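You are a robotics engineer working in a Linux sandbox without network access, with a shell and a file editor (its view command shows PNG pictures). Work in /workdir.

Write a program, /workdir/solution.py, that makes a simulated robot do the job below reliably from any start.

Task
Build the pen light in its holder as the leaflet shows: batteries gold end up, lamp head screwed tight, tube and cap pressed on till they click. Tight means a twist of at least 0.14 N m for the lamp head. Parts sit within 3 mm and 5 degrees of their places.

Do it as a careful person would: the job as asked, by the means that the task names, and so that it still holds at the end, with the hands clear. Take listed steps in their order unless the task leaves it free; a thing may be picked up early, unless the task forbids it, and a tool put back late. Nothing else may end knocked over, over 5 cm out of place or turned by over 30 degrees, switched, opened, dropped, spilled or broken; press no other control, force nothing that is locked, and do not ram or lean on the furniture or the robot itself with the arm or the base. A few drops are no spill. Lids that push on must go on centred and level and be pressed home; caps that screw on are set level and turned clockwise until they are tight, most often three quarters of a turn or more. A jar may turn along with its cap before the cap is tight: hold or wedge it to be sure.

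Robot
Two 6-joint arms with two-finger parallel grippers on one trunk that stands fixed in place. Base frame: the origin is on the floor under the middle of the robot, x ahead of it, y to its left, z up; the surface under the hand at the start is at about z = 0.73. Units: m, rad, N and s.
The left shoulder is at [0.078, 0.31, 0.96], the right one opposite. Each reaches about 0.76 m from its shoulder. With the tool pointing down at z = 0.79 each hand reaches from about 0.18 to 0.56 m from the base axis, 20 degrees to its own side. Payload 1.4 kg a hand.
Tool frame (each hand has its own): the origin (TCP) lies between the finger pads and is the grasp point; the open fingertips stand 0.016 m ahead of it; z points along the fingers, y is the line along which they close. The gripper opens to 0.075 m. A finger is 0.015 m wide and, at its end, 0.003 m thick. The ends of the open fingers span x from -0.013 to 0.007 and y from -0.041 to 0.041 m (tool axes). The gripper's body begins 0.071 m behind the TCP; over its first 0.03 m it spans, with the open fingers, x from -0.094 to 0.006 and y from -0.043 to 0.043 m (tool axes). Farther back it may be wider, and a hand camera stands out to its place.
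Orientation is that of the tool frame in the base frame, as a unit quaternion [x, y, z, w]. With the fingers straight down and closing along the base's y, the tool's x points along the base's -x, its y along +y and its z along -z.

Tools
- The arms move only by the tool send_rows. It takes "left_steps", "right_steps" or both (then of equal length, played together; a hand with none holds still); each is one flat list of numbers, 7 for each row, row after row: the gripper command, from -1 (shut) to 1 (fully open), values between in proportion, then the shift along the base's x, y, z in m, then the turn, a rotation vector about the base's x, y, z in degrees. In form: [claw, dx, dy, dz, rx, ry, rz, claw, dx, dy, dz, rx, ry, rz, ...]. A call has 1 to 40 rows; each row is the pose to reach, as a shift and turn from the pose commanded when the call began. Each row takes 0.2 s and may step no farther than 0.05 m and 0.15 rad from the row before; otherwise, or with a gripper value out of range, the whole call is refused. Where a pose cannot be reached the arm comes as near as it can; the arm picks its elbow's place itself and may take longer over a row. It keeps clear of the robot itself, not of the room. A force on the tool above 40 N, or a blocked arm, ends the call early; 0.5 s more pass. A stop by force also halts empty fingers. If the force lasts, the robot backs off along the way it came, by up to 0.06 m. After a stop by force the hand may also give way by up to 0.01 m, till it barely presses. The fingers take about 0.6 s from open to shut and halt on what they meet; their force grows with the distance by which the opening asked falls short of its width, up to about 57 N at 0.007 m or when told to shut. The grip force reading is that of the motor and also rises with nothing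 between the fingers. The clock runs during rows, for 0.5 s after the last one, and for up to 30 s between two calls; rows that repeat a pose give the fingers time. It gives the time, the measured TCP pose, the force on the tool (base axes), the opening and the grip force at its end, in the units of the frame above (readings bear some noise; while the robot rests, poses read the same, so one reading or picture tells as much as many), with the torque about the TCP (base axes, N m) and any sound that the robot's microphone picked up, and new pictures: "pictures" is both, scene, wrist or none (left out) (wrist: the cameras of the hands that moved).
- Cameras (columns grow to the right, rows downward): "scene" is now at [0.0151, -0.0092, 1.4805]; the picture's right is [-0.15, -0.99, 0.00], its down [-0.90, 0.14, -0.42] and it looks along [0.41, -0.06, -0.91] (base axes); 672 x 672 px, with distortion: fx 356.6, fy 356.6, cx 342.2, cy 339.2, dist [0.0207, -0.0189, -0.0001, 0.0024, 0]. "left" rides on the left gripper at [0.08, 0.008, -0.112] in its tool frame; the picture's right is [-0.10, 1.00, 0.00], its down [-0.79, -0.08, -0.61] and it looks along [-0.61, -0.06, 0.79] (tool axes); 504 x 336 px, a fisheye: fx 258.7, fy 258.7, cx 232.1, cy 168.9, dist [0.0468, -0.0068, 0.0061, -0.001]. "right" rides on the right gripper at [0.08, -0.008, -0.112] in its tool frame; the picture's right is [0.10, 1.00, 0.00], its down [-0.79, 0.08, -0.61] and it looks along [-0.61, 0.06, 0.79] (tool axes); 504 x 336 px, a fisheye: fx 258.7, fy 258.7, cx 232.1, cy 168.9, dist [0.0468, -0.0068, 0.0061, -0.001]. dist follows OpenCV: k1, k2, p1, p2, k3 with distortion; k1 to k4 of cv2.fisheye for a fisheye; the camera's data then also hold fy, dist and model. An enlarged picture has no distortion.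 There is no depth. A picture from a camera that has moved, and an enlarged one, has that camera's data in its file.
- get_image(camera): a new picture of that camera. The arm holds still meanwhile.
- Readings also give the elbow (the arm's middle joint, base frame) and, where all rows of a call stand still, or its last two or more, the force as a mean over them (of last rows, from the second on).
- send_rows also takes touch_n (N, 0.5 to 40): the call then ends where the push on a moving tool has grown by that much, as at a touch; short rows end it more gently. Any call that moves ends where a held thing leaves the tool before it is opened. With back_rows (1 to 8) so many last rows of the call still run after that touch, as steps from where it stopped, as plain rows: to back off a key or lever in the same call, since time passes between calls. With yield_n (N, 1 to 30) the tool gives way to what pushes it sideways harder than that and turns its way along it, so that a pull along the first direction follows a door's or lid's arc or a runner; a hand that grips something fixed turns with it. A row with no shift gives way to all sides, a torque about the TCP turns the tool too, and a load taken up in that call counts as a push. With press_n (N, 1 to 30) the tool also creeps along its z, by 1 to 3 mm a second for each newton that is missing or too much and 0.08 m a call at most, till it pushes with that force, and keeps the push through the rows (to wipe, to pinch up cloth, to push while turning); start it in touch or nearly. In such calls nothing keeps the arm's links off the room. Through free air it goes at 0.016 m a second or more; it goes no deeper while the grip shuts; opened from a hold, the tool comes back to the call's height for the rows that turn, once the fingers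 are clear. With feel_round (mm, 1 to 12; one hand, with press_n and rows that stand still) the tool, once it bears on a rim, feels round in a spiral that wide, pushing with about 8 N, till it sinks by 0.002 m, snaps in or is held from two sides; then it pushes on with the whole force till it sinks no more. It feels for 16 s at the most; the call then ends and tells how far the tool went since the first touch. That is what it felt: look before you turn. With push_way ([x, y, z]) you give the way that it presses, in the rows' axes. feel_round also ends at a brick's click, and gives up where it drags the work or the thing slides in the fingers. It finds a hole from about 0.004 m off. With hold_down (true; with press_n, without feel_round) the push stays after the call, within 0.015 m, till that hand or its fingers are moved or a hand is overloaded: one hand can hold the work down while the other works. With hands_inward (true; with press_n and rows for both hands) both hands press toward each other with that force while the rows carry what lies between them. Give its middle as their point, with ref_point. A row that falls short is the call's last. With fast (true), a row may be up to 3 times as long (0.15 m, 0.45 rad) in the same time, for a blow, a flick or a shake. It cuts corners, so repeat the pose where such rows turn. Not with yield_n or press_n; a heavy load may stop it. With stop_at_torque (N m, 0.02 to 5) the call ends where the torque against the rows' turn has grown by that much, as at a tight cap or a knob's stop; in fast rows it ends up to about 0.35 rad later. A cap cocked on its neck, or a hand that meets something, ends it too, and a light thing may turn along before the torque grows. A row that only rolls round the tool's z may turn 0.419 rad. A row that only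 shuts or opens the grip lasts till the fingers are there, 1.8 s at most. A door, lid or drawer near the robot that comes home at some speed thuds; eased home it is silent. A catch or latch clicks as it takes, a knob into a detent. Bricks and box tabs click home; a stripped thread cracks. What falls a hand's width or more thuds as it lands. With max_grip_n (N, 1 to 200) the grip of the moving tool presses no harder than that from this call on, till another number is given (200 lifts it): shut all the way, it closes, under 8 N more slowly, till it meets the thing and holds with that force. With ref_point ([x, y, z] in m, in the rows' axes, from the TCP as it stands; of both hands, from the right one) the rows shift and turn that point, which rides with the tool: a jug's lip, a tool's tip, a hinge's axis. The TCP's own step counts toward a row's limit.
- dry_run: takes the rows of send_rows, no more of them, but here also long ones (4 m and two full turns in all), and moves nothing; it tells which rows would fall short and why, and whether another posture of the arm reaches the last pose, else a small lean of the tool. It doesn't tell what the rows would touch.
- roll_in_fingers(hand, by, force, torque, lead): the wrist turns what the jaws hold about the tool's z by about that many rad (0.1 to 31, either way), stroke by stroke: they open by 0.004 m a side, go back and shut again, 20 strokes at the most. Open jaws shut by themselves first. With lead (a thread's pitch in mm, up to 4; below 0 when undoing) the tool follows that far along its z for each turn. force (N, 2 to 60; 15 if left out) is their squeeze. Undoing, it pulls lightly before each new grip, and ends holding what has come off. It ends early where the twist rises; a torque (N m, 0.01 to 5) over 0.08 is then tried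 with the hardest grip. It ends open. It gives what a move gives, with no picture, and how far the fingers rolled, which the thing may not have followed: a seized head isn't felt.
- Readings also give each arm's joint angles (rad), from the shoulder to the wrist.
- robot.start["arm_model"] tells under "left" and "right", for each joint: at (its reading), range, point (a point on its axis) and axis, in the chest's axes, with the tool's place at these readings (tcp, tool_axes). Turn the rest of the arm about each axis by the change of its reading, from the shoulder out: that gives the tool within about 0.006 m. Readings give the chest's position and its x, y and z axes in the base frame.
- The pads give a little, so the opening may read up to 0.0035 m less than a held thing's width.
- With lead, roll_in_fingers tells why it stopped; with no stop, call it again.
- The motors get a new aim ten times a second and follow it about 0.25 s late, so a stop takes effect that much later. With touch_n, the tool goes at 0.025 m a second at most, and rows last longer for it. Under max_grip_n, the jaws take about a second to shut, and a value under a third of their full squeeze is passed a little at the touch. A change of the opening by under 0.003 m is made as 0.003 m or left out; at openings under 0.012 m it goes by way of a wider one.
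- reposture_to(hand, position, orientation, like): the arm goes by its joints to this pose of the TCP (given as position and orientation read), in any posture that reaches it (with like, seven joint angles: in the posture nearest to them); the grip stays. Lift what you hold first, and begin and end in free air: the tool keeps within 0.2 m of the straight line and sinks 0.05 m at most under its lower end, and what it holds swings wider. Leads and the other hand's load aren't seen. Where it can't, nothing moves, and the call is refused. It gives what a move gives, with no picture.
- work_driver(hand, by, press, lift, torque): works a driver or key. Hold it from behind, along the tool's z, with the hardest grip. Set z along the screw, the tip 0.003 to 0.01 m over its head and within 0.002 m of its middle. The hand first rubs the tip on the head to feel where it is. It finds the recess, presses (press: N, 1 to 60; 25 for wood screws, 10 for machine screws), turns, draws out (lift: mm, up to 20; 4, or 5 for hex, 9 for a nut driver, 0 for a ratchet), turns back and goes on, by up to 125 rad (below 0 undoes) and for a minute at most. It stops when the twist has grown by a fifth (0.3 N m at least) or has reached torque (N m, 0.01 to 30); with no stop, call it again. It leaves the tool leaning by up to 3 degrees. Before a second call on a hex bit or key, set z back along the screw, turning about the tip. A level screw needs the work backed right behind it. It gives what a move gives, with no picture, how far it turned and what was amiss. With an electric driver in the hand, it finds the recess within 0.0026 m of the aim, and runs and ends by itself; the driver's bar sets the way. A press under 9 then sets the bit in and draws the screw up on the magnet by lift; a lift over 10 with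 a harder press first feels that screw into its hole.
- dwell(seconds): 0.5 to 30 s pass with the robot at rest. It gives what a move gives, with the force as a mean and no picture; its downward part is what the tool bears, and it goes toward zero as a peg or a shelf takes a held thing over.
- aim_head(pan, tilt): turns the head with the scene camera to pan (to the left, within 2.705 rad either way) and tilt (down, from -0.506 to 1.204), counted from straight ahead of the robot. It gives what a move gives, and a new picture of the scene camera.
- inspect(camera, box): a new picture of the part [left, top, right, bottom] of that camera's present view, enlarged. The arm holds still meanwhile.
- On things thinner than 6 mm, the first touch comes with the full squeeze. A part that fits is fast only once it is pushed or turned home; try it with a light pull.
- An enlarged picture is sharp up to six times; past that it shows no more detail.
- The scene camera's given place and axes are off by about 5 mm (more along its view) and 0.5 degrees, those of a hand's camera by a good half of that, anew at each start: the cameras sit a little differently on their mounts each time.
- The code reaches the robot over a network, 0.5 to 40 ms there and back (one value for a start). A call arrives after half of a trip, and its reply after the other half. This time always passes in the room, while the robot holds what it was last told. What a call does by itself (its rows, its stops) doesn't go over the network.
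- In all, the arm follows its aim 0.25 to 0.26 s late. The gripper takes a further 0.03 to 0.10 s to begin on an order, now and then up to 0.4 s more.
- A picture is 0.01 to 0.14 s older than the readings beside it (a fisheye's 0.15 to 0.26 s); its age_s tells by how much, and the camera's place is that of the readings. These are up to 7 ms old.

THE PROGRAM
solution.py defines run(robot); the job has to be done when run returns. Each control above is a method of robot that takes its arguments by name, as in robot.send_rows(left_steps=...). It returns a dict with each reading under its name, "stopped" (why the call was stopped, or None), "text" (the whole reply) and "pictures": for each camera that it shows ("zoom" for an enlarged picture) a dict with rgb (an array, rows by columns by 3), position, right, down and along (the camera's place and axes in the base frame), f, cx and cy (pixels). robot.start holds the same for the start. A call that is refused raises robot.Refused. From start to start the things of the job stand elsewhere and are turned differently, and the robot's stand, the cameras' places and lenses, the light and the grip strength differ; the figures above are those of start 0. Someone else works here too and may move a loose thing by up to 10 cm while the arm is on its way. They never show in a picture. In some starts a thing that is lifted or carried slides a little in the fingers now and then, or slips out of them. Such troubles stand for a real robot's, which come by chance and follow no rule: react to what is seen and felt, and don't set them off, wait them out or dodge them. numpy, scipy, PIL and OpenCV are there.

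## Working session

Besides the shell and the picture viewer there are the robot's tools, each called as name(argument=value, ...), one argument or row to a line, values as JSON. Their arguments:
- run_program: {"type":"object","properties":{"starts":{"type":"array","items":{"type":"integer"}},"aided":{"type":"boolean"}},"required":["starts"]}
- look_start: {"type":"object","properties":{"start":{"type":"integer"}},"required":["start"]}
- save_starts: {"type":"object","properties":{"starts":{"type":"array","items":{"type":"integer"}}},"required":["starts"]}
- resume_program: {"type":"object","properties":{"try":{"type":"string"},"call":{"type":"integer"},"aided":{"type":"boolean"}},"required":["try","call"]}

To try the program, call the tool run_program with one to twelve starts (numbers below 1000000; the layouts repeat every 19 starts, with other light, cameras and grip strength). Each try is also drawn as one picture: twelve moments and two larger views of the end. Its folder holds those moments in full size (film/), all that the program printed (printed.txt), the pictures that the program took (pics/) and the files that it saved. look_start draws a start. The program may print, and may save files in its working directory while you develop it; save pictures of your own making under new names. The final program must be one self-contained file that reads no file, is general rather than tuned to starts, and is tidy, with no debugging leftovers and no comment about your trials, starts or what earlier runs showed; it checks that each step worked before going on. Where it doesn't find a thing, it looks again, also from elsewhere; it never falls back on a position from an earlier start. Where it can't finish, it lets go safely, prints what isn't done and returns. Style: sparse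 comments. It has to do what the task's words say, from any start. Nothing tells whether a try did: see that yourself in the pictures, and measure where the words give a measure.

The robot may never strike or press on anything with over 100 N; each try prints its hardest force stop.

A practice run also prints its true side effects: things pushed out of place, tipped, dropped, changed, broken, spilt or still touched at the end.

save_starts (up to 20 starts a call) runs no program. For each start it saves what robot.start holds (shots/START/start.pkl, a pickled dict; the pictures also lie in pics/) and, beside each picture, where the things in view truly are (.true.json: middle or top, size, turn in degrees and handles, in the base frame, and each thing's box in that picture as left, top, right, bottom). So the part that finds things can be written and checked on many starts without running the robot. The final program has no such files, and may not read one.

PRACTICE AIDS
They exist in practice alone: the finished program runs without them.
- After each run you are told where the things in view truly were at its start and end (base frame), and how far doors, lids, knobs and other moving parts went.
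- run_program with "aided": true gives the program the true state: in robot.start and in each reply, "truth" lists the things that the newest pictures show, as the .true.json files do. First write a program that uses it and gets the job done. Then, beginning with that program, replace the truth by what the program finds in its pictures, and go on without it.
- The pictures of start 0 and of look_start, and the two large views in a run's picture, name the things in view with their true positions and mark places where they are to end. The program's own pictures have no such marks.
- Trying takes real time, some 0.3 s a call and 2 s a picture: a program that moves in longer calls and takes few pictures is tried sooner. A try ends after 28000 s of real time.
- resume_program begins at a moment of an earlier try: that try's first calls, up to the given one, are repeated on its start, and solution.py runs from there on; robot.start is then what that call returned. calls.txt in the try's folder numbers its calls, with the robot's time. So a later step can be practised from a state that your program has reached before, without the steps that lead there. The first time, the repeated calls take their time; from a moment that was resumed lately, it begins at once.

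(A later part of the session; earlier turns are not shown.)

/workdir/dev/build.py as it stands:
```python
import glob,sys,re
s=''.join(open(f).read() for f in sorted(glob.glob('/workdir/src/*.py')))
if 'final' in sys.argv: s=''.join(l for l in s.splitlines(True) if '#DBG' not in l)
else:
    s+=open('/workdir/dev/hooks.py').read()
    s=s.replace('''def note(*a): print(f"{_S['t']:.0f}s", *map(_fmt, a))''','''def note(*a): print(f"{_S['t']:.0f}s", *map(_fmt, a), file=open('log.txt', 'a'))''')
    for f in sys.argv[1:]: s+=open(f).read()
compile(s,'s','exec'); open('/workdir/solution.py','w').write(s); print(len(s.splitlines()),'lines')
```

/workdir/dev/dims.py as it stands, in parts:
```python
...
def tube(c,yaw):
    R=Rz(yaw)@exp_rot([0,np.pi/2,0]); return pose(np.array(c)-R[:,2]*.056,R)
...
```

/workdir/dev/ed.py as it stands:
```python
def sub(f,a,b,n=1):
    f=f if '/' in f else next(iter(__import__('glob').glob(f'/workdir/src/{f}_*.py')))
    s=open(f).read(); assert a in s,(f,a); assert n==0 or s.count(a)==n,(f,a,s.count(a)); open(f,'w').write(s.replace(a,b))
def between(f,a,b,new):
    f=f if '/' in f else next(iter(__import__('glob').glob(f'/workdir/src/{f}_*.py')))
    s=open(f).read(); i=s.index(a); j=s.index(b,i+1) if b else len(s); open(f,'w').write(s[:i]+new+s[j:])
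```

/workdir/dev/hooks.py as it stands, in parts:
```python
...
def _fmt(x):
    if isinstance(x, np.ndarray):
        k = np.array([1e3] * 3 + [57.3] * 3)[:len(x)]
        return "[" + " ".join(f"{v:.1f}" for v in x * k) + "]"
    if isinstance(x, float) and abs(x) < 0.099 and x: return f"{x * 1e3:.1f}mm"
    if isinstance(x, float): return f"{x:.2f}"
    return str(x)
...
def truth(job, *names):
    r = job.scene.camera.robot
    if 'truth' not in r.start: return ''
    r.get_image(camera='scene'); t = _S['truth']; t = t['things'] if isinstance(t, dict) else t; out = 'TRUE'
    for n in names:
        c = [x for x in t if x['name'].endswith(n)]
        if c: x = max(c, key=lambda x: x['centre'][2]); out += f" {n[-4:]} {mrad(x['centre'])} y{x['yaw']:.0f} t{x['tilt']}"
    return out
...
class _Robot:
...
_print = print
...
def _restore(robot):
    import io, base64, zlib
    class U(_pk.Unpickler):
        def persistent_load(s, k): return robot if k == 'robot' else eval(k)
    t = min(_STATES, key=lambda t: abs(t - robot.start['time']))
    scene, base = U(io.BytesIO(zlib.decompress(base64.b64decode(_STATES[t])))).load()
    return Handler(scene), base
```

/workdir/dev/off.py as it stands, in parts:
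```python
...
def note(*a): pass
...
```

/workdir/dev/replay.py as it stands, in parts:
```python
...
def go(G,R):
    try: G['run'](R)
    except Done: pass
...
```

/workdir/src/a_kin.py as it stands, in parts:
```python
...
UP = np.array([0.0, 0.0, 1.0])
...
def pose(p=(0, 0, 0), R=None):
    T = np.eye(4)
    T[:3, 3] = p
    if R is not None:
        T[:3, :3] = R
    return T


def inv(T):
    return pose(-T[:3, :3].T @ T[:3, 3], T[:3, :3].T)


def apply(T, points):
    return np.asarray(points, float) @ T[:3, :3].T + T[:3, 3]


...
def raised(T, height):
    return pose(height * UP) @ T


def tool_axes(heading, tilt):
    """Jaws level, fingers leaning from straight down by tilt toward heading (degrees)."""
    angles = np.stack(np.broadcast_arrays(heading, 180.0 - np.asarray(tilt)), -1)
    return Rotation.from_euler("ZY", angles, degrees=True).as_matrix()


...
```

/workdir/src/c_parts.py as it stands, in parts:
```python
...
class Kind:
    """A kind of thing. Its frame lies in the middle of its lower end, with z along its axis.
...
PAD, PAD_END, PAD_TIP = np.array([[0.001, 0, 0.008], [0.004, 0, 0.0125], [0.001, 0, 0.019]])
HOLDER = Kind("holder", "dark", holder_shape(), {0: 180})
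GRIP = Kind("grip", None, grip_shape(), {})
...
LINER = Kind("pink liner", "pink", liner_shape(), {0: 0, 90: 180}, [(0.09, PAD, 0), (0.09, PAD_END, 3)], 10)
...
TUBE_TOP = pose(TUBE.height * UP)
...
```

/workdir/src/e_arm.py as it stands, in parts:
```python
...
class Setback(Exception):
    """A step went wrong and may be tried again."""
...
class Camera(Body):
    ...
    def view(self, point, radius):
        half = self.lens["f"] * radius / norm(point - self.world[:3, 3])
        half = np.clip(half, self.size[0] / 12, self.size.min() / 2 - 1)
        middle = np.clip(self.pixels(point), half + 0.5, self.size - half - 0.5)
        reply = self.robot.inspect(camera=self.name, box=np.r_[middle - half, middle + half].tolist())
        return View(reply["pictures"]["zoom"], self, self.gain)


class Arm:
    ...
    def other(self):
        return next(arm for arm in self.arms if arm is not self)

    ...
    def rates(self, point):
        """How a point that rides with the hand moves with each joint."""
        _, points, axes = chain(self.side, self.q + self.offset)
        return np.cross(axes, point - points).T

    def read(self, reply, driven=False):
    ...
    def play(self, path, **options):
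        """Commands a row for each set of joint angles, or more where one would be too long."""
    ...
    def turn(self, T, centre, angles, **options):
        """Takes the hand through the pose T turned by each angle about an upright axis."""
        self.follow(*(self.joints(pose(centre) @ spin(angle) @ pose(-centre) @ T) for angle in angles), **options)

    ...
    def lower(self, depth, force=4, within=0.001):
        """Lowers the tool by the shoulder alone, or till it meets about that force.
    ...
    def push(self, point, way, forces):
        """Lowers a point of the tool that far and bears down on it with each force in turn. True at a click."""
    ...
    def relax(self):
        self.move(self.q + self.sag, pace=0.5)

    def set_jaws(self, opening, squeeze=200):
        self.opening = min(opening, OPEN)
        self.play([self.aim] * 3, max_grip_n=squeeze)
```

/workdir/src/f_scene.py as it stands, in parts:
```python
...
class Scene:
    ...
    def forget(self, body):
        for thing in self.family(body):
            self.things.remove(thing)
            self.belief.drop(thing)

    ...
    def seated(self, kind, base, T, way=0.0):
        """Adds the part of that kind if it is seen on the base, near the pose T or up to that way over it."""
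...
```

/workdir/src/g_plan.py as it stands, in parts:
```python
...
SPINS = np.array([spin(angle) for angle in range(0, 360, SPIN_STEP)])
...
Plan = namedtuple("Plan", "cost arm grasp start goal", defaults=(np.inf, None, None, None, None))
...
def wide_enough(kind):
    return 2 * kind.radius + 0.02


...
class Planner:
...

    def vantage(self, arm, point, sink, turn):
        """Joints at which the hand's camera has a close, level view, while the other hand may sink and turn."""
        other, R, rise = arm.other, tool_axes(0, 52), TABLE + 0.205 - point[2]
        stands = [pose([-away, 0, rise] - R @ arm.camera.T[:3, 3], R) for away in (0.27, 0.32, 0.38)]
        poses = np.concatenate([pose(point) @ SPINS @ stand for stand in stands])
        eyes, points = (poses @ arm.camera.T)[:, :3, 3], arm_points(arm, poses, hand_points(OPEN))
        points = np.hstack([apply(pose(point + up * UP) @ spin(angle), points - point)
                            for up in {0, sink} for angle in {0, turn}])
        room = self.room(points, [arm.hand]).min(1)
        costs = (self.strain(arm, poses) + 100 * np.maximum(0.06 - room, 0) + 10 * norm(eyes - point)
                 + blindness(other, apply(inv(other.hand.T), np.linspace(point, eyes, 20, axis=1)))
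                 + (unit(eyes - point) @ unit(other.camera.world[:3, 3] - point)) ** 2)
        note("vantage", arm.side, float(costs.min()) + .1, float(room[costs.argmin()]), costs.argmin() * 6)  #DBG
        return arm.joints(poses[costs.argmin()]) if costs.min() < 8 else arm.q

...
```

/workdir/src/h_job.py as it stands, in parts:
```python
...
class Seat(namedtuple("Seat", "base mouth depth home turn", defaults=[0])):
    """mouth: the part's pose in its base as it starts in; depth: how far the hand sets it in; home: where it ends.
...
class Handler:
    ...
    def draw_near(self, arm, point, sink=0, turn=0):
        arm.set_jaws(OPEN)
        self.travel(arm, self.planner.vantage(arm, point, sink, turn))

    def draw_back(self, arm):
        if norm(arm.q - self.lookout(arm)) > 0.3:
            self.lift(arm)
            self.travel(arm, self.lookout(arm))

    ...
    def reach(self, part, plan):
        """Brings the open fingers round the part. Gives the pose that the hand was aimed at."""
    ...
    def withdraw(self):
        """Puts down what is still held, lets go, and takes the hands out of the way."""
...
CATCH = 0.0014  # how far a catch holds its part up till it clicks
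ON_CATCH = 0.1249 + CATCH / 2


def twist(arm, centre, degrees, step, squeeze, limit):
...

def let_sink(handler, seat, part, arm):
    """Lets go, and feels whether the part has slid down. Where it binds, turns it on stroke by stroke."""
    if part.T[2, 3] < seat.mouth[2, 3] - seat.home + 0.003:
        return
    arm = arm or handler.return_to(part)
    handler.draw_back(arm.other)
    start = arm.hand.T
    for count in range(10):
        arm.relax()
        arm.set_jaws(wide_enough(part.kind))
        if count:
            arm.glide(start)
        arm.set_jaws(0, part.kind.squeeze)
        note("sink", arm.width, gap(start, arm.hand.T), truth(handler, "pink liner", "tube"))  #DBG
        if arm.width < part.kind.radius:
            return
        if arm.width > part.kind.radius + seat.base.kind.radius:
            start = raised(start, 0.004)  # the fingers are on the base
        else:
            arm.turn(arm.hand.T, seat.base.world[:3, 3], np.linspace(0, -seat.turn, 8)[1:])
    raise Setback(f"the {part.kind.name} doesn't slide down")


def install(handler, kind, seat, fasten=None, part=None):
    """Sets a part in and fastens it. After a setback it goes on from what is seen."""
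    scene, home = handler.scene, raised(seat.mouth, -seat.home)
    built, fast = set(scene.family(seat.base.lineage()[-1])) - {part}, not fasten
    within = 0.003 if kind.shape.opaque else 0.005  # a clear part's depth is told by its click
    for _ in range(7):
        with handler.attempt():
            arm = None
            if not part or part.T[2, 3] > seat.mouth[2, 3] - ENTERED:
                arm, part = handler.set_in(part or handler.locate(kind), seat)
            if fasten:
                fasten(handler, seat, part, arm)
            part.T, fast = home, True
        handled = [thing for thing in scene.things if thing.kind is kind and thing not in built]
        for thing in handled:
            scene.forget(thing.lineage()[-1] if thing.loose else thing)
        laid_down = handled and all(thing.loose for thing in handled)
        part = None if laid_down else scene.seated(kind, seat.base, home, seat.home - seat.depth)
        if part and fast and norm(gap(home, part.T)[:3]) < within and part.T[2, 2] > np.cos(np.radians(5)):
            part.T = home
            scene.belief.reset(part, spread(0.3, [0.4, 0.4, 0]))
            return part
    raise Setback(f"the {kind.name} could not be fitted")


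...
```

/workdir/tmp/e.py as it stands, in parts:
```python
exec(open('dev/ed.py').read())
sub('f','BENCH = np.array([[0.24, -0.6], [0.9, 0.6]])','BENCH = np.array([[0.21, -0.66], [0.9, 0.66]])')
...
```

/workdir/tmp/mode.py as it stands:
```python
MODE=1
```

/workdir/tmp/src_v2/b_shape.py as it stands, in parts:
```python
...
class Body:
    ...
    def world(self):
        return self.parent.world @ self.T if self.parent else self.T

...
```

```bash
cd /workdir && python3 dev/state2.py 084_start77 let_sink 1 | tail -1; python3 dev/state2.py 084_start110 let_sink 1 | tail -1; grep -E "sink" runs/084_start110/log.txt | cut -c1-150; cat dev/replay.py | head -40
python3 - <<'EOF'
exec(open('dev/ed.py').read())
between('h','def let_sink(','def install(','''def let_sink(handler, seat, part, arm):
    """Wiggles the part free, to slide home when let go. If it has stuck, the fingertips push its rim down."""
    if arm:
        handler.draw_back(arm.other)
        arm.turn(arm.hand.T, seat.base.world[:3, 3], WIGGLE)
    elif part.T[2, 3] > seat.mouth[2, 3] - seat.home + 0.002:
        plan = handler.planner.from_above(part)
        handler.reach(part, plan)
        plan.arm.set_jaws(2 * part.kind.radius - 0.006)
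        plan.arm.lower(apply(plan.arm.hand.T, FINGERTIP)[2] - apply(seat.base.world @ seat.mouth, (part.kind.height - seat.home) * UP)[2])
        note("sink", plan.arm.width, apply(inv(seat.base.world @ seat.mouth) @ plan.arm.hand.T, FINGERTIP), truth(handler, "pink liner", "tube"))  #DBG


''')
sub('h','''ON_CATCH = 0.1249 + CATCH / 2
''','''ON_CATCH = 0.1249 + CATCH / 2
WIGGLE = 9 * np.sin(np.linspace(0, 2 * np.pi, 13)[1:])
''')
sub('g','''    def vantage(self''','''    def from_above(self, part):
        """The best way to bring the fingertips steeply over the part's top."""
        starts, best = part.world @ SPINS, Plan()
        for arm in self.scene.arms:
            for tilt in range(15, 50, 5):
                grasp = pose((part.kind.height + 0.005) * UP, tool_axes(0, tilt)) @ pose(-FINGERTIP)
                costs = self.costs(arm, starts @ grasp, part) + 0.2 * tilt
                if costs.min() < best.cost:
                    best = Plan(costs.min(), arm, grasp, starts[costs.argmin()])
        if not best.arm:
            raise Setback(f"there is no room over the {part.kind.name}")
        note("above", best.arm.side, best.cost + 0.0, np.degrees(np.arccos(-best.grasp[2, 2])))  #DBG
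        return best

    def vantage(self''')
sub('c','''HOLDER = Kind(''','''FINGERTIP = np.array([-0.003, 0, 0.016])
HOLDER = Kind(''')
EOF
cat > dev/exp22.py <<'EOF'

def run(robot):
    robot=_Robot(robot); H,(tube,part,arm)=_restore(robot); S=H.scene; S.distances=S.distances.astype(np.float32)
    T=lambda s: _print(s, truth(H,'pink liner','tube'), f"w{arm.width*1e3:.1f}")
    seat=Seat(tube, TUBE_TOP, 0.07, 0.104, turn=22)
    try:
        T('start')
        if MODE==0:
            let_sink(H,seat,part,arm); T('wiggled'); H.withdraw(); T('end')
        else:
            arm.relax(); arm.set_jaws(wide_enough(LINER)); T('open')
            H.withdraw(); S.forget(part); part=S.seated(LINER,tube,raised(seat.mouth,-seat.home),0.034)
            install(H,LINER,seat,let_sink,part); T('end')
    except Exception: _print(_tb.format_exc()[-400:])
EOF
echo "MODE=1" > tmp/mode.py; python3 dev/build.py tmp/state_*_let_sink1.py dev/exp22.py tmp/mode.py
```

```text
084_start77 call 987 time 2058.1
Looking again: the pink liner doesn't go in.
1808s sink 0.00 [0.0 0.0 0.0 -0.0 -0.0 0.0] TRUE iner [634, 0, 890] y39 t0 tube [635, 0, 889] y155 t0
# replay.py RUN : G = the run's program, R = a robot that repeats its replies
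import os,sys
exec(open('/workdir/dev/off.py').read().split("if __name__")[0])
class Done(BaseException): pass
class Replay:
    class Refused(Exception): pass
    def __init__(s,d,stop=10**9):
        s.d=d; f=open(d+'/replies.pkl','rb'); s.start=pickle.load(f); s.L=[]; s.i=0; s.stop=stop; s.z=sorted(glob.glob(d+'/pics/*zoom.png'),key=lambda f:int(os.path.basename(f).split('_')[0])); s.k=0
        try:
            while 1: s.L.append(pickle.load(f))
        except EOFError: pass
    def __getattr__(s,name):
        def call(**k):
            if s.i>=min(len(s.L),s.stop) or s.L[s.i][0]!=name: raise Done()
            r=s.L[s.i][2]; s.i+=1
            for c,p in r['pictures'].items():
                if c=='zoom': p['rgb']=load_pic(s.z[s.k])['rgb']; s.k+=1
                else: p['rgb']=load_pic(sorted(glob.glob(s.d+f'/pics/*{c}.png'))[1])['rgb']
            return r
        return call
def load(n,own=True):
    d=sorted(glob.glob(f'/workdir/runs/*_start{n}'))[-1] if '_' not in str(n) else f'/workdir/runs/{n}'
    G={}; f=(d if own else '/workdir')+'/solution.py'; exec(compile(open(f).read(),f,'exec'),G)
    os.makedirs('/workdir/tmp/rep',exist_ok=True); os.chdir('/workdir/tmp/rep'); os.system('rm -f /workdir/tmp/rep/*')
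    return G,Replay(d)
def go(G,R):
    try: G['run'](R)
    except Done: pass
I=lambda q: ' '.join(f'{v:4.0f}' for v in np.array(q)*1e3)
1986 lines
```

resume_program(
  try="084_start77",
  call=987,
  aided=true,
)

```text
start 77: the program ran to its end; ended at 2360 s after 156 calls; force stops 0; side effects: none; picture: runs/085_start77/film.png
truly, at the start (base frame, m): slim battery middle [0.383, 0.116, 0.757], turned -73.0 degrees; slim battery middle [0.394, 0.077, 0.757], turned -73.0 degrees; slim battery middle [0.406, 0.039, 0.757], turned -73.0 degrees; pink liner middle [0.563, -0.323, 0.78], turned 175.0 degrees; lamp head middle [0.523, 0.13, 0.748], turned -32.0 degrees; clear tube middle [0.548, -0.12, 0.747], turned -70.0 degrees; end cap middle [0.399, -0.115, 0.739], turned -66.0 degrees; battery block middle [0.394, 0.077, 0.739], turned -73.0 degrees; pen light grip middle [0.535, 0.0, 0.777], turned -90.0 degrees; blue liner middle [0.49, -0.23, 0.79], turned -90.0 degrees; small parcel middle [0.575, -0.48, 0.76], turned 7.0 degrees; small parcel middle [0.555, 0.47, 0.76], turned -6.0 degrees; peg block middle [0.535, -0.23, 0.744], turned -90.0 degrees
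truly, at the end (base frame, m): slim battery middle [0.543, 0.001, 0.803], turned -86.0 degrees; slim battery middle [0.531, 0.006, 0.803], turned -72.0 degrees; slim battery middle [0.532, -0.008, 0.803], turned -69.0 degrees; pink liner middle [0.535, 0.0, 0.9], turned -142.0 degrees; lamp head middle [0.535, 0.0, 0.827], turned -45.0 degrees; clear tube middle [0.535, 0.0, 0.889], turned 19.0 degrees; end cap middle [0.321, -0.083, 0.739], turned -39.0 degrees; blue liner middle [0.49, -0.23, 0.79], turned -90.0 degrees; small parcel middle [0.555, 0.47, 0.76], turned -6.0 degrees; small parcel middle [0.575, -0.48, 0.76], turned 7.0 degrees; peg block middle [0.535, -0.23, 0.744], turned -90.0 degrees; battery block middle [0.396, 0.077, 0.739], turned -73.0 degrees
start TRUE iner [536, 0, 924] y-140 t0 tube [535, 0, 889] y19 t0 w27.6
open TRUE iner [536, 0, 900] y-141 t1 tube [535, 0, 889] y19 t0 w48.6
Traceback (most recent call last):
  File "solution.py", line 1984, in run
    install(H,LINER,seat,let_sink,part); T('end')
    ~~~~~~~^^^^^^^^^^^^^^^^^^^^^^^^^^^^
  File "solution.py", line 1824, in install
    raise Setback(f"the {kind.name} could not be fitted")
<run_path>.Setback: the pink liner could not be fitted
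```

resume_program(
  try="073_start51",
  call=578,
  aided=true,
)

```text
start 51: the program ran to its end; ended at 1464 s after 140 calls; force stops 0; side effects: none; picture: runs/086_start51/film.png
truly, at the start (base frame, m): slim battery middle [0.436, 0.072, 0.757], turned -73.0 degrees; slim battery middle [0.448, 0.034, 0.757], turned -73.0 degrees; slim battery middle [0.46, -0.004, 0.757], turned -73.0 degrees; pink liner middle [0.484, -0.267, 0.78], turned 175.0 degrees; lamp head middle [0.675, -0.002, 0.748], turned -102.0 degrees; clear tube middle [0.626, -0.22, 0.747], turned -153.0 degrees; end cap middle [0.463, -0.1, 0.739], turned 19.0 degrees; blue liner middle [0.49, -0.38, 0.79], turned -90.0 degrees; battery block middle [0.448, 0.034, 0.739], turned -73.0 degrees; peg block middle [0.535, -0.38, 0.744], turned -90.0 degrees; small parcel middle [0.575, -0.63, 0.76], turned 7.0 degrees; pen light grip middle [0.535, -0.15, 0.777], turned -90.0 degrees; small parcel middle [0.555, 0.32, 0.76], turned -6.0 degrees
truly, at the end (base frame, m): slim battery middle [0.543, -0.149, 0.803], turned -64.0 degrees; slim battery middle [0.532, -0.143, 0.803], turned -109.0 degrees; slim battery middle [0.53, -0.157, 0.803], turned -72.0 degrees; pink liner middle [0.535, -0.15, 0.907], turned -171.0 degrees; lamp head middle [0.535, -0.15, 0.827], turned -119.0 degrees; clear tube middle [0.535, -0.15, 0.889], turned -131.0 degrees; end cap middle [0.366, 0.214, 0.739], turned 48.0 degrees; blue liner middle [0.49, -0.38, 0.79], turned -90.0 degrees; small parcel middle [0.555, 0.32, 0.76], turned -6.0 degrees; peg block middle [0.535, -0.38, 0.744], turned -90.0 degrees; pen light grip middle [0.535, -0.15, 0.777], turned -90.0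 degrees
start TRUE iner [535, -150, 925] y-170 t1 tube [535, -150, 889] y-131 t0 w27.2
open TRUE iner [535, -150, 908] y-172 t1 tube [535, -150, 889] y-131 t0 w48.3
Traceback (most recent call last):
  File "solution.py", line 1984, in run
    install(H,LINER,seat,let_sink,part); T('end')
    ~~~~~~~^^^^^^^^^^^^^^^^^^^^^^^^^^^^
  File "solution.py", line 1824, in install
    raise Setback(f"the {kind.name} could not be fitted")
<run_path>.Setback: the pink liner could not be fitted
```

```bash
cd /workdir && for r in runs/085* runs/086*; do grep -E "above [lr]|sink|seated|PRINT|grasp err" $r/log.txt | cut -c1-150; done; echo "MODE=0" > tmp/mode.py; python3 dev/build.py tmp/state_*_let_sink1.py dev/exp22.py tmp/mode.py
```

```text
2077s seated True [0.4 -0.8 17.6] [0.2 0.9]
2077s above left 8.00 40.00
2104s grasp error [0.7 -0.8 0.2 0.1 0.1 0.1]
2108s sink 21.9mm [7.4 -2.9 11.0] TRUE iner [541, -3, 901] y-141 t2 tube [540, -3, 889] y19 t2
2118s seated True [0.5 -0.8 17.5] [0.2 0.9]
2118s above left 8.00 40.00
2145s grasp error [-1.1 0.7 -1.5 0.6 0.9 0.2]
2150s sink 22.2mm [5.8 -2.3 8.5] TRUE iner [540, -3, 901] y-141 t2 tube [539, -3, 889] y19 t2
2159s seated True [0.5 -0.8 17.5] [0.2 0.9]
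2159s above left 8.00 40.00
2179s grasp error [-1.2 -0.5 -0.4 0.3 0.3 -0.4]
2184s sink 22.5mm [6.1 -2.7 8.5] TRUE iner [541, -4, 901] y-141 t2 tube [540, -4, 889] y19 t3
2195s seated True [0.5 -0.7 17.6] [0.2 0.9]
2195s above left 8.00 40.00
2213s grasp error [0.2 -1.0 -1.0 0.1 0.0 -0.1]
2218s sink 22.5mm [6.0 -1.4 9.0] TRUE iner [541, -4, 901] y-141 t2 tube [540, -4, 889] y19 t3
2228s seated True [0.5 -0.7 17.6] [0.1 0.9]
2228s above left 8.00 40.00
2254s grasp error [0.1 0.9 0.6 0.7 -0.2 0.5]
2259s sink 22.2mm [3.8 -2.2 7.5] TRUE iner [541, -5, 901] y-141 t3 tube [540, -5, 889] y19 t3
2271s seated True [0.9 -0.5 17.4] [0.5 1.1]
2271s above left 8.00 40.00
2300s grasp error [0.3 -0.2 -1.4 0.4 0.1 0.3]
2305s sink 22.2mm [5.9 -1.8 8.7] TRUE iner [541, -4, 901] y-141 t2 tube [540, -3, 889] y19 t2
2314s seated True [0.8 -0.6 17.4] [0.4 1.0]
2314s above left 8.00 40.00
2343s grasp error [0.5 -0.4 -1.2 0.3 0.1 -0.0]
2348s sink 22.2mm [5.9 -1.9 9.2] TRUE iner [541, -4, 901] y-141 t2 tube [540, -4, 889] y19 t3
2358s seated True [0.5 -0.8 17.6] [0.2 0.9]
1239s seated True [-0.4 0.0 25.2] [0.7 0.5]
1239s above right 6.00 30.00
1260s grasp error [-0.4 -0.1 1.6 0.3 0.4 0.0]
1263s sink 22.5mm [5.4 2.2 15.9] TRUE iner [540, -148, 908] y-172 t3 tube [539, -149, 889] y-131 t2
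1271s seated True [-0.4 -0.0 25.3] [0.7 0.6]
1271s above right 6.00 30.00
1294s grasp error [1.4 -0.1 3.8 0.4 -0.4 -0.1]
1297s sink 22.5mm [2.4 1.9 13.7] TRUE iner [540, -148, 908] y-171 t3 tube [539, -148, 889] y-131 t2
1306s seated True [-0.4 -0.0 25.2] [0.6 0.6]
1306s above right 6.00 30.00
1322s grasp error [0.6 -0.7 1.8 0.1 -0.2 0.1]
1325s sink 22.5mm [7.0 3.6 17.2] TRUE iner [540, -149, 908] y-171 t3 tube [539, -149, 889] y-131 t2
1333s seated True [-0.4 -0.0 25.1] [0.7 0.6]
1333s above right 6.00 30.00
1353s grasp error [0.2 -0.6 0.8 0.4 0.0 0.1]
1356s sink 22.5mm [6.0 3.0 15.8] TRUE iner [539, -148, 908] y-172 t3 tube [539, -149, 889] y-131 t2
1364s seated True [-0.4 -0.0 25.2] [0.7 0.6]
1364s above right 6.00 30.00
1382s grasp error [0.6 -0.1 1.8 0.3 -0.2 0.1]
1385s sink 22.5mm [5.0 2.4 16.5] TRUE iner [539, -148, 908] y-172 t3 tube [539, -149, 889] y-131 t2
1394s seated True [-0.4 -0.1 25.1] [0.7 0.6]
1394s above right 6.00 30.00
1420s grasp error [0.8 0.5 -1.5 -0.0 0.5 -0.1]
1423s sink 22.5mm [6.7 2.5 15.7] TRUE iner [540, -148, 908] y-172 t3 tube [539, -149, 889] y-131 t2
1434s seated True [-0.4 -0.1 25.1] [0.7 0.6]
1434s above right 6.00 30.00
1451s grasp error [0.1 -0.9 0.9 0.3 -0.0 -0.1]
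1454s sink 22.5mm [6.0 4.2 15.8] TRUE iner [540, -147, 908] y-171 t3 tube [539, -148, 889] y-131 t2
1463s seated True [-0.4 -0.0 25.1] [0.7 0.6]
1986 lines
```

resume_program(
  try="084_start77",
  call=987,
  aided=true,
)

```text
start 77: the program ran to its end; ended at 2082 s after 11 calls; force stops 0; side effects: none; picture: runs/087_start77/film.png
truly, at the start (base frame, m): slim battery middle [0.383, 0.116, 0.757], turned -73.0 degrees; slim battery middle [0.394, 0.077, 0.757], turned -73.0 degrees; slim battery middle [0.406, 0.039, 0.757], turned -73.0 degrees; pink liner middle [0.563, -0.323, 0.78], turned 175.0 degrees; lamp head middle [0.523, 0.13, 0.748], turned -32.0 degrees; clear tube middle [0.548, -0.12, 0.747], turned -70.0 degrees; end cap middle [0.399, -0.115, 0.739], turned -66.0 degrees; battery block middle [0.394, 0.077, 0.739], turned -73.0 degrees; pen light grip middle [0.535, 0.0, 0.777], turned -90.0 degrees; blue liner middle [0.49, -0.23, 0.79], turned -90.0 degrees; small parcel middle [0.575, -0.48, 0.76], turned 7.0 degrees; small parcel middle [0.555, 0.47, 0.76], turned -6.0 degrees; peg block middle [0.535, -0.23, 0.744], turned -90.0 degrees
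truly, at the end (base frame, m): pink liner middle [0.535, 0.001, 0.921], turned -140.0 degrees; lamp head middle [0.535, 0.0, 0.827], turned -43.0 degrees; clear tube middle [0.535, 0.0, 0.889], turned 21.0 degrees; end cap middle [0.321, -0.083, 0.739], turned -39.0 degrees; blue liner middle [0.49, -0.23, 0.79], turned -90.0 degrees; small parcel middle [0.555, 0.47, 0.76], turned -6.0 degrees; small parcel middle [0.575, -0.48, 0.76], turned 7.0 degrees; peg block middle [0.535, -0.23, 0.744], turned -90.0 degrees; battery block middle [0.396, 0.077, 0.739], turned -73.0 degrees
start TRUE iner [536, 0, 924] y-140 t0 tube [535, 0, 889] y19 t0 w27.6
wiggled TRUE iner [535, 0, 921] y-140 t1 tube [535, -1, 889] y21 t0 w27.6
end TRUE iner [535, 1, 921] y-140 t1 tube [535, 0, 889] y21 t0 w48.6
```

resume_program(
  try="073_start51",
  call=578,
  aided=true,
)

```text
start 51: the program ran to its end; ended at 1244 s after 11 calls; force stops 0; side effects: none; picture: runs/088_start51/film.png
truly, at the start (base frame, m): slim battery middle [0.436, 0.072, 0.757], turned -73.0 degrees; slim battery middle [0.448, 0.034, 0.757], turned -73.0 degrees; slim battery middle [0.46, -0.004, 0.757], turned -73.0 degrees; pink liner middle [0.484, -0.267, 0.78], turned 175.0 degrees; lamp head middle [0.675, -0.002, 0.748], turned -102.0 degrees; clear tube middle [0.626, -0.22, 0.747], turned -153.0 degrees; end cap middle [0.463, -0.1, 0.739], turned 19.0 degrees; blue liner middle [0.49, -0.38, 0.79], turned -90.0 degrees; battery block middle [0.448, 0.034, 0.739], turned -73.0 degrees; peg block middle [0.535, -0.38, 0.744], turned -90.0 degrees; small parcel middle [0.575, -0.63, 0.76], turned 7.0 degrees; pen light grip middle [0.535, -0.15, 0.777],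 turned -90.0 degrees; small parcel middle [0.555, 0.32, 0.76], turned -6.0 degrees
truly, at the end (base frame, m): pink liner middle [0.534, -0.149, 0.926], turned -170.0 degrees; lamp head middle [0.535, -0.15, 0.827], turned -117.0 degrees; clear tube middle [0.535, -0.15, 0.889], turned -129.0 degrees; end cap middle [0.366, 0.214, 0.739], turned 48.0 degrees; blue liner middle [0.49, -0.38, 0.79], turned -90.0 degrees; small parcel middle [0.555, 0.32, 0.76], turned -6.0 degrees; peg block middle [0.535, -0.38, 0.744], turned -90.0 degrees; pen light grip middle [0.535, -0.15, 0.777], turned -88.0 degrees
start TRUE iner [535, -150, 925] y-170 t1 tube [535, -150, 889] y-131 t0 w27.2
wiggled TRUE iner [535, -149, 926] y-170 t1 tube [535, -150, 889] y-129 t0 w27.2
end TRUE iner [534, -149, 926] y-170 t1 tube [535, -150, 889] y-129 t0 w48.3
```

```bash
cd /workdir && cat > dev/exp24.py <<'EOF'

def run(robot):
    robot=_Robot(robot); H,(tube,part,arm)=_restore(robot); S=H.scene; S.distances=S.distances.astype(np.float32)
    T=lambda s: _print(s, truth(H,'pink liner','tube')[5:], _fmt(apply(inv(tube.world @ TUBE_TOP) @ arm.hand.T, FINGERTIP)))
    seat=Seat(tube, TUBE_TOP, 0.07, 0.104, turn=22)
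    try:
        arm.relax(); arm.set_jaws(wide_enough(LINER))
        H.withdraw(); S.forget(part); part=S.seated(LINER,tube,raised(seat.mouth,-seat.home),0.034)
        plan = H.planner.from_above(part); arm=plan.arm
        H.reach(part, plan)
        arm.set_jaws(2 * part.kind.radius - 0.006); T('over')
        top=apply(part.world, part.kind.height*UP)[2]
        for force in (3,6,9,12,16,20):
            point=apply(arm.hand.T, FINGERTIP)
            arm.push(point, max(point[2]-top,0)+0.002, [force]); T(force)
    except Exception: _print(_tb.format_exc()[-400:])
EOF
python3 dev/build.py tmp/state_*_let_sink1.py dev/exp24.py
```

```text
1987 lines
```

resume_program(
  try="084_start77",
  call=987,
  aided=true,
)

```text
start 77: the program ran to its end; ended at 2111 s after 29 calls; force stops 0; side effects: pen tube is still touched; pen liner pink is still touched; picture: runs/089_start77/film.png
truly, at the start (base frame, m): slim battery middle [0.383, 0.116, 0.757], turned -73.0 degrees; slim battery middle [0.394, 0.077, 0.757], turned -73.0 degrees; slim battery middle [0.406, 0.039, 0.757], turned -73.0 degrees; pink liner middle [0.563, -0.323, 0.78], turned 175.0 degrees; lamp head middle [0.523, 0.13, 0.748], turned -32.0 degrees; clear tube middle [0.548, -0.12, 0.747], turned -70.0 degrees; end cap middle [0.399, -0.115, 0.739], turned -66.0 degrees; battery block middle [0.394, 0.077, 0.739], turned -73.0 degrees; pen light grip middle [0.535, 0.0, 0.777], turned -90.0 degrees; blue liner middle [0.49, -0.23, 0.79], turned -90.0 degrees; small parcel middle [0.575, -0.48, 0.76], turned 7.0 degrees; small parcel middle [0.555, 0.47, 0.76], turned -6.0 degrees; peg block middle [0.535, -0.23, 0.744], turned -90.0 degrees
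truly, at the end (base frame, m): pink liner middle [0.54, -0.004, 0.901], turned -141.0 degrees; lamp head middle [0.537, -0.002, 0.828], turned -45.0 degrees; clear tube middle [0.539, -0.004, 0.889], turned 19.0 degrees; end cap middle [0.321, -0.083, 0.739], turned -39.0 degrees; pen light grip middle [0.536, -0.001, 0.778], turned -90.0 degrees; battery block middle [0.396, 0.077, 0.739], turned -73.0 degrees; leaflet middle [0.774, 0.053, 0.863], turned -97.0 degrees; blue liner middle [0.49, -0.23, 0.79], turned -90.0 degrees; peg block middle [0.535, -0.23, 0.744], turned -90.0 degrees; small parcel middle [0.575, -0.48, 0.76], turned 7.0 degrees
over iner [537, -2, 900] y-142 t1 tube [536, -2, 889] y18 t1 [0.8 -0.5 11.8]
3 iner [539, -3, 901] y-142 t1 tube [538, -3, 889] y19 t2 [0.4 -0.3 8.2]
6 iner [540, -4, 901] y-141 t2 tube [539, -3, 889] y19 t2 [0.5 -0.4 5.6]
 in push
    self.play(start + np.outer([*ramp, force, *ramp[::-1]], lean))
    ~~~~~~~~~^^^^^^^^^^^^^^^^^^^^^^^^^^^^^^^^^^^^^^^^^^^^^^^^^^^^^
  File "solution.py", line 799, in play
    raise (Resistance if resisted else Setback)(f"the {self.side} arm: {stop}")
<run_path>.Setback: the left arm: stopped in row 9 (left hand): the held thing left the tool; the commanded pose is now the measured one
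```

resume_program(
  try="073_start51",
  call=578,
  aided=true,
)

```text
start 51: the program ran to its end; ended at 1282 s after 33 calls; force stops 0; side effects: pen tube is still touched; picture: runs/090_start51/film.png
truly, at the start (base frame, m): slim battery middle [0.436, 0.072, 0.757], turned -73.0 degrees; slim battery middle [0.448, 0.034, 0.757], turned -73.0 degrees; slim battery middle [0.46, -0.004, 0.757], turned -73.0 degrees; pink liner middle [0.484, -0.267, 0.78], turned 175.0 degrees; lamp head middle [0.675, -0.002, 0.748], turned -102.0 degrees; clear tube middle [0.626, -0.22, 0.747], turned -153.0 degrees; end cap middle [0.463, -0.1, 0.739], turned 19.0 degrees; blue liner middle [0.49, -0.38, 0.79], turned -90.0 degrees; battery block middle [0.448, 0.034, 0.739], turned -73.0 degrees; peg block middle [0.535, -0.38, 0.744], turned -90.0 degrees; small parcel middle [0.575, -0.63, 0.76], turned 7.0 degrees; pen light grip middle [0.535, -0.15, 0.777], turned -90.0 degrees; small parcel middle [0.555, 0.32, 0.76], turned -6.0 degrees
truly, at the end (base frame, m): pink liner middle [0.537, -0.148, 0.89], turned -171.0 degrees; lamp head middle [0.536, -0.149, 0.827], turned -119.0 degrees; clear tube middle [0.536, -0.149, 0.889], turned -131.0 degrees; end cap middle [0.366, 0.214, 0.739], turned 48.0 degrees; pen light grip middle [0.536, -0.15, 0.778], turned -90.0 degrees; blue liner middle [0.49, -0.38, 0.79], turned -90.0 degrees; battery block middle [0.448, 0.033, 0.739], turned -73.0 degrees; peg block middle [0.535, -0.38, 0.744], turned -90.0 degrees; leaflet middle [0.838, -0.053, 0.863], turned -89.0 degrees; small parcel middle [0.555, 0.32, 0.76], turned -6.0 degrees
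over iner [537, -149, 907] y-171 t1 tube [536, -150, 889] y-131 t1 [1.7 1.5 16.9]
3 iner [537, -149, 907] y-171 t1 tube [536, -150, 889] y-131 t1 [1.4 1.4 15.8]
6 iner [537, -149, 908] y-172 t2 tube [537, -149, 889] y-131 t1 [2.7 1.7 16.1]
9 iner [536, -149, 890] y-171 t0 tube [536, -150, 889] y-131 t0 [0.7 1.8 5.3]
12 iner [536, -149, 890] y-171 t0 tube [536, -149, 889] y-131 t0 [0.9 1.9 4.9]
16 iner [537, -148, 890] y-171 t0 tube [536, -149, 889] y-131 t1 [1.2 1.9 4.6]
20 iner [537, -148, 890] y-171 t1 tube [536, -149, 889] y-131 t1 [1.8 2.0 5.2]
```

```bash
cd /workdir && cat > dev/exp24.py <<'EOF'

def run(robot):
    robot=_Robot(robot); H,(tube,part,arm)=_restore(robot); S=H.scene; S.distances=S.distances.astype(np.float32)
    T=lambda s: _print(s, truth(H,'pink liner','tube')[5:], _fmt(apply(inv(tube.world @ TUBE_TOP) @ arm.hand.T, FINGERTIP)), arm.width)
    seat=Seat(tube, TUBE_TOP, 0.07, 0.104, turn=22)
    try:
        if MODE: arm.turn(arm.hand.T, seat.base.world[:3, 3], WIGGLE)
        arm.relax(); arm.set_jaws(wide_enough(LINER))
        H.withdraw(); S.forget(part); part=S.seated(LINER,tube,raised(seat.mouth,-seat.home),0.034)
        plan = H.planner.from_above(part); arm=plan.arm
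        H.reach(part, plan._replace(grasp=raised(plan.grasp,0.002)))
        arm.set_jaws(2 * part.kind.radius - 0.004); T('over')
        top=apply(part.world, part.kind.height*UP)[2]
        for force in (6,10,14,18,22):
            point=apply(arm.hand.T, FINGERTIP)
            try: arm.push(point, max(point[2]-top,0), [force])
            except Setback as e: _print(str(e)[:70])
            T(force)
    except Exception: _print(_tb.format_exc()[-400:])
EOF
echo "MODE=0" > tmp/mode.py; python3 dev/build.py tmp/state_*_let_sink1.py dev/exp24.py tmp/mode.py
```

```text
1991 lines
```

resume_program(
  try="084_start77",
  call=987,
  aided=true,
)

```text
start 77: the program ran to its end; ended at 2143 s after 39 calls; force stops 0; side effects: pen tube is still touched; pen liner pink is still touched; picture: runs/091_start77/film.png
truly, at the start (base frame, m): slim battery middle [0.383, 0.116, 0.757], turned -73.0 degrees; slim battery middle [0.394, 0.077, 0.757], turned -73.0 degrees; slim battery middle [0.406, 0.039, 0.757], turned -73.0 degrees; pink liner middle [0.563, -0.323, 0.78], turned 175.0 degrees; lamp head middle [0.523, 0.13, 0.748], turned -32.0 degrees; clear tube middle [0.548, -0.12, 0.747], turned -70.0 degrees; end cap middle [0.399, -0.115, 0.739], turned -66.0 degrees; battery block middle [0.394, 0.077, 0.739], turned -73.0 degrees; pen light grip middle [0.535, 0.0, 0.777], turned -90.0 degrees; blue liner middle [0.49, -0.23, 0.79], turned -90.0 degrees; small parcel middle [0.575, -0.48, 0.76], turned 7.0 degrees; small parcel middle [0.555, 0.47, 0.76], turned -6.0 degrees; peg block middle [0.535, -0.23, 0.744], turned -90.0 degrees
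truly, at the end (base frame, m): pink liner middle [0.539, -0.005, 0.901], turned -141.0 degrees; lamp head middle [0.537, -0.002, 0.828], turned -45.0 degrees; clear tube middle [0.539, -0.005, 0.889], turned 19.0 degrees; end cap middle [0.321, -0.083, 0.739], turned -39.0 degrees; pen light grip middle [0.536, -0.001, 0.778], turned -90.0 degrees; battery block middle [0.396, 0.077, 0.739], turned -73.0 degrees; leaflet middle [0.774, 0.053, 0.863], turned -97.0 degrees; blue liner middle [0.49, -0.23, 0.79], turned -90.0 degrees; peg block middle [0.535, -0.23, 0.744], turned -90.0 degrees; small parcel middle [0.575, -0.48, 0.76], turned 7.0 degrees
over iner [536, 0, 900] y-141 t1 tube [535, 0, 889] y19 t0 [0.7 0.4 9.6] 0.024
6 iner [539, -1, 900] y-141 t1 tube [538, -1, 889] y19 t1 [1.0 0.2 7.0] 0.0243
10 iner [540, -3, 901] y-141 t2 tube [539, -3, 889] y19 t2 [-0.9 -0.6 2.7] 0.0246
14 iner [540, -5, 901] y-141 t2 tube [539, -4, 889] y19 t3 [-0.8 -1.7 1.6] 0.0246
18 iner [540, -5, 901] y-141 t2 tube [539, -5, 889] y19 t3 [-1.0 -2.6 2.5] 0.0246
22 iner [539, -5, 901] y-141 t2 tube [539, -5, 889] y19 t2 [-2.1 -2.0 2.4] 0.0246
```

```bash
cd /workdir && cat > dev/exp25.py <<'EOF'

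def run(robot):
    robot=_Robot(robot); H,(tube,part,arm)=_restore(robot); S=H.scene; S.distances=S.distances.astype(np.float32)
    ims=[]
    def T(s):
        _print(s, truth(H,'pink liner','tube')[5:], _fmt(apply(inv(tube.world @ TUBE_TOP) @ arm.hand.T, FINGERTIP)), arm.reply[arm.side+'_ft_force'])
        v=arm.other.camera.view(apply(tube.world,TUBE_TOP[:3,3]),0.045); im=np.clip(v.rgb,0,255).astype(np.uint8)
        ims.append(cv2.resize(np.ascontiguousarray(im[::-1,::-1]),(420,420)))
    seat=Seat(tube, TUBE_TOP, 0.07, 0.104, turn=22)
    try:
        arm.relax(); arm.set_jaws(wide_enough(LINER))
        H.withdraw(); S.forget(part); part=S.seated(LINER,tube,raised(seat.mouth,-seat.home),0.034)
        plan = H.planner.from_above(part); arm=plan.arm
        H.reach(part, plan._replace(grasp=raised(plan.grasp,0.002)))
        H.draw_near(arm.other, apply(tube.world,TUBE_TOP[:3,3]))
        arm.set_jaws(2 * part.kind.radius - 0.004); T('over')
        top=apply(part.world, part.kind.height*UP)[2]
        point=apply(arm.hand.T, FINGERTIP)
        start = arm.q + arm.sag
        start[1] += arm.friction[1] - max(point[2]-top,0) / arm.rates(point)[2, 1]
        lean = 1.12 * arm.lean(arm.q, FINGERTIP, 1); last=0
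        for force in (10,20):
            try: arm.play(start + np.outer([*np.arange(last,force+1,2),force,force,force], lean))
            except Setback as e: _print(str(e)[:70])
            last=force; T(force)
    except Exception: _print(_tb.format_exc()[-400:])
    _Image.fromarray(np.hstack(ims)).save('push.png')
EOF
python3 dev/build.py tmp/state_*_let_sink1.py dev/exp25.py
```

```text
1998 lines
```

resume_program(
  try="084_start77",
  call=987,
  aided=true,
)

```text
start 77: the program ran to its end; ended at 2121 s after 36 calls; force stops 0; side effects: pen tube is still touched; pen liner pink is still touched; picture: runs/092_start77/film.png
truly, at the start (base frame, m): slim battery middle [0.383, 0.116, 0.757], turned -73.0 degrees; slim battery middle [0.394, 0.077, 0.757], turned -73.0 degrees; slim battery middle [0.406, 0.039, 0.757], turned -73.0 degrees; pink liner middle [0.563, -0.323, 0.78], turned 175.0 degrees; lamp head middle [0.523, 0.13, 0.748], turned -32.0 degrees; clear tube middle [0.548, -0.12, 0.747], turned -70.0 degrees; end cap middle [0.399, -0.115, 0.739], turned -66.0 degrees; battery block middle [0.394, 0.077, 0.739], turned -73.0 degrees; pen light grip middle [0.535, 0.0, 0.777], turned -90.0 degrees; blue liner middle [0.49, -0.23, 0.79], turned -90.0 degrees; small parcel middle [0.575, -0.48, 0.76], turned 7.0 degrees; small parcel middle [0.555, 0.47, 0.76], turned -6.0 degrees; peg block middle [0.535, -0.23, 0.744], turned -90.0 degrees
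truly, at the end (base frame, m): pink liner middle [0.537, -0.002, 0.9], turned -142.0 degrees; lamp head middle [0.536, -0.001, 0.827], turned -45.0 degrees; clear tube middle [0.536, -0.002, 0.889], turned 19.0 degrees; end cap middle [0.321, -0.083, 0.739], turned -39.0 degrees; blue liner middle [0.49, -0.23, 0.79], turned -90.0 degrees; pen light grip middle [0.535, -0.001, 0.778], turned -90.0 degrees; peg block middle [0.535, -0.23, 0.744], turned -90.0 degrees; battery block middle [0.396, 0.077, 0.739], turned -73.0 degrees; leaflet middle [0.774, 0.053, 0.863], turned -97.0 degrees; small parcel middle [0.575, -0.48, 0.76], turned 7.0 degrees
over iner [536, 0, 900] y-142 t1 tube [536, 0, 889] y19 t0 [-0.6 1.6 7.7] [-2.5, 1.6, 0.0]
10 iner [539, -2, 900] y-142 t1 tube [538, -2, 889] y19 t1 [-5.1 3.5 -0.6] [-1.5, 1.0, 11.8]
20 iner [537, -2, 900] y-142 t1 tube [536, -2, 889] y19 t1 [-10.9 6.1 -11.5] [-2.7, 1.8, 24.0]
```

View /workdir/runs/092_start77/push.png

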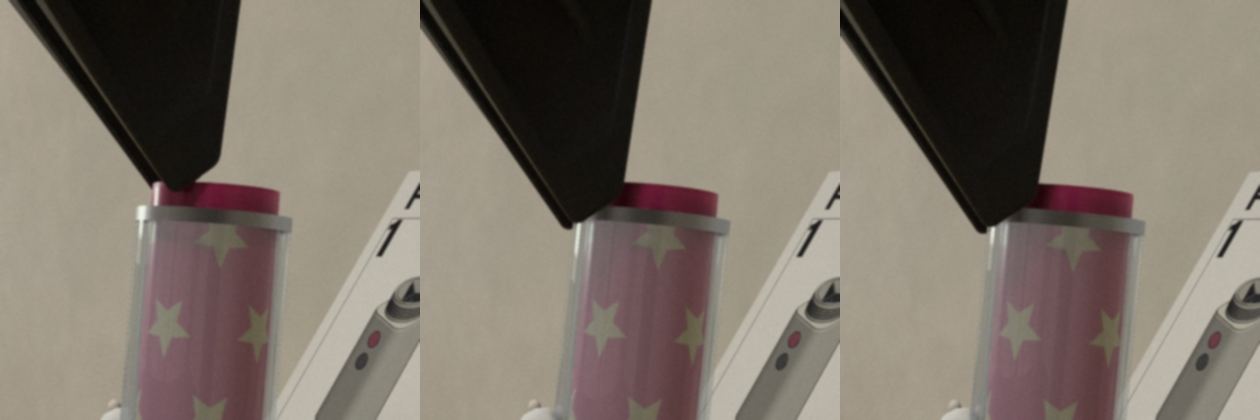

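```bash
cd /workdir && python3 - <<'EOF'
exec(open('dev/ed.py').read())
between('h','def let_sink(','def install(','''def let_sink(handler, seat, part, arm):
    """Once let go, the part slides home. If it has stuck on the way, the flat of the fingers pushes it on."""
    if not arm and part.T[2, 3] > seat.mouth[2, 3] - seat.home + 0.003:
        plan = handler.planner.flat_on(part)
        handler.reach(part, plan)
        plan.arm.set_jaws(part.kind.radius)
        point = apply(plan.arm.hand.T, FINGER_FLAT)
        plan.arm.push(point, point[2] - apply(part.world, part.kind.height * UP)[2], [16])
        note("sink", apply(inv(seat.base.world @ seat.mouth) @ plan.arm.hand.T, FINGER_FLAT), truth(handler, "pink liner", "tube"))  #DBG


''')
sub('h','''WIGGLE = 9 * np.sin(np.linspace(0, 2 * np.pi, 13)[1:])
''','')
between('g','    def from_above(self','    def vantage(self','''    def flat_on(self, part):
        """The best way to bring the fingers' flat underside just over the part's top."""
        starts = part.world @ SPINS
        grasp = pose((part.kind.height + 0.007) * UP, tool_axes(0, FLAT_TILT)) @ pose(-FINGER_FLAT)
        plans = [Plan(cost, arm, grasp, start) for arm in self.scene.arms
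                 for cost, start in zip(self.costs(arm, starts @ grasp, part), starts) if np.isfinite(cost)]
        if not plans:
            raise Setback(f"there is no room over the {part.kind.name}")
        return min(plans, key=lambda plan: plan.cost)

''')
sub('c','''FINGERTIP = np.array([-0.003, 0, 0.016])
''','''FINGER_FLAT, FLAT_TILT = np.array([-0.018, 0, -0.002]), 51  # at this tilt the fingers' underside is level
''')
EOF
cat > dev/exp22.py <<'EOF'

WIGGLE = 9 * np.sin(np.linspace(0, 2 * np.pi, 13)[1:])
def run(robot):
    robot=_Robot(robot); H,(tube,part,arm)=_restore(robot); S=H.scene; S.distances=S.distances.astype(np.float32)
    T=lambda s: _print(s, truth(H,'pink liner','tube'), f"w{arm.width*1e3:.1f}")
    seat=Seat(tube, TUBE_TOP, 0.07, 0.104, turn=22)
    try:
        if MODE: H.draw_back(arm.other); arm.turn(arm.hand.T, seat.base.world[:3, 3], WIGGLE)
        arm.relax(); arm.set_jaws(wide_enough(LINER)); T('open')
        H.withdraw(); S.forget(part); part=S.seated(LINER,tube,raised(seat.mouth,-seat.home),0.034)
        install(H,LINER,seat,let_sink,part); T('end')
    except Exception: _print(_tb.format_exc()[-100:])
EOF
echo "MODE=0" > tmp/mode.py; python3 dev/build.py tmp/state_*_let_sink1.py dev/exp22.py tmp/mode.py
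```

```text
1977 lines
```

resume_program(
  try="084_start77",
  call=987,
  aided=true,
)

```text
start 77: the program ran to its end; ended at 2082 s after 15 calls; force stops 0; side effects: none; picture: runs/093_start77/film.png
truly, at the start (base frame, m): slim battery middle [0.383, 0.116, 0.757], turned -73.0 degrees; slim battery middle [0.394, 0.077, 0.757], turned -73.0 degrees; slim battery middle [0.406, 0.039, 0.757], turned -73.0 degrees; pink liner middle [0.563, -0.323, 0.78], turned 175.0 degrees; lamp head middle [0.523, 0.13, 0.748], turned -32.0 degrees; clear tube middle [0.548, -0.12, 0.747], turned -70.0 degrees; end cap middle [0.399, -0.115, 0.739], turned -66.0 degrees; battery block middle [0.394, 0.077, 0.739], turned -73.0 degrees; pen light grip middle [0.535, 0.0, 0.777], turned -90.0 degrees; blue liner middle [0.49, -0.23, 0.79], turned -90.0 degrees; small parcel middle [0.575, -0.48, 0.76], turned 7.0 degrees; small parcel middle [0.555, 0.47, 0.76], turned -6.0 degrees; peg block middle [0.535, -0.23, 0.744], turned -90.0 degrees
truly, at the end (base frame, m): pink liner middle [0.535, 0.0, 0.89], turned -144.0 degrees; lamp head middle [0.535, 0.0, 0.827], turned -45.0 degrees; clear tube middle [0.535, 0.0, 0.889], turned 19.0 degrees; end cap middle [0.321, -0.083, 0.739], turned -39.0 degrees; blue liner middle [0.49, -0.23, 0.79], turned -90.0 degrees; small parcel middle [0.555, 0.47, 0.76], turned -6.0 degrees; small parcel middle [0.575, -0.48, 0.76], turned 7.0 degrees; peg block middle [0.535, -0.23, 0.744], turned -90.0 degrees; battery block middle [0.396, 0.077, 0.739], turned -73.0 degrees
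open TRUE iner [535, 0, 890] y-144 t0 tube [535, 0, 889] y19 t0 w48.6
end TRUE iner [535, 0, 890] y-144 t0 tube [535, 0, 889] y19 t0 w48.6
```

```bash
cd /workdir && grep -E "sink|seated|PRINT|grasp err" runs/093*/log.txt | cut -c1-150
```

```text
2078s seated True [-0.1 -0.6 8.2] [-0.2 -0.0]
2078s seated True [-0.1 -0.6 8.2] [-0.2 -0.0]
```

```bash
cd /workdir && python3 dev/state2.py 084_start77 let_sink 2 | tail -1; cat > dev/exp22.py <<'EOF'

WIGGLE = 9 * np.sin(np.linspace(0, 2 * np.pi, 13)[1:])
def run(robot):
    robot=_Robot(robot); H,(tube,part,arm)=_restore(robot); S=H.scene; S.distances=S.distances.astype(np.float32)
    T=lambda s: _print(s, truth(H,'pink liner','tube'))
    seat=Seat(tube, TUBE_TOP, 0.07, 0.104, turn=22)
    try:
        if arm:
            H.draw_back(arm.other); arm.turn(arm.hand.T, seat.base.world[:3, 3], WIGGLE)
            H.withdraw(); S.forget(part); part=S.seated(LINER,tube,raised(seat.mouth,-seat.home),0.034)
        T('start')
        install(H,LINER,seat,let_sink,part); T('end')
    except Exception: _print(_tb.format_exc()[-100:])
EOF
python3 dev/build.py tmp/state_*_let_sink?.py dev/exp22.py
```

```text
084_start77 call 1000 time 2085.1
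1979 lines
```

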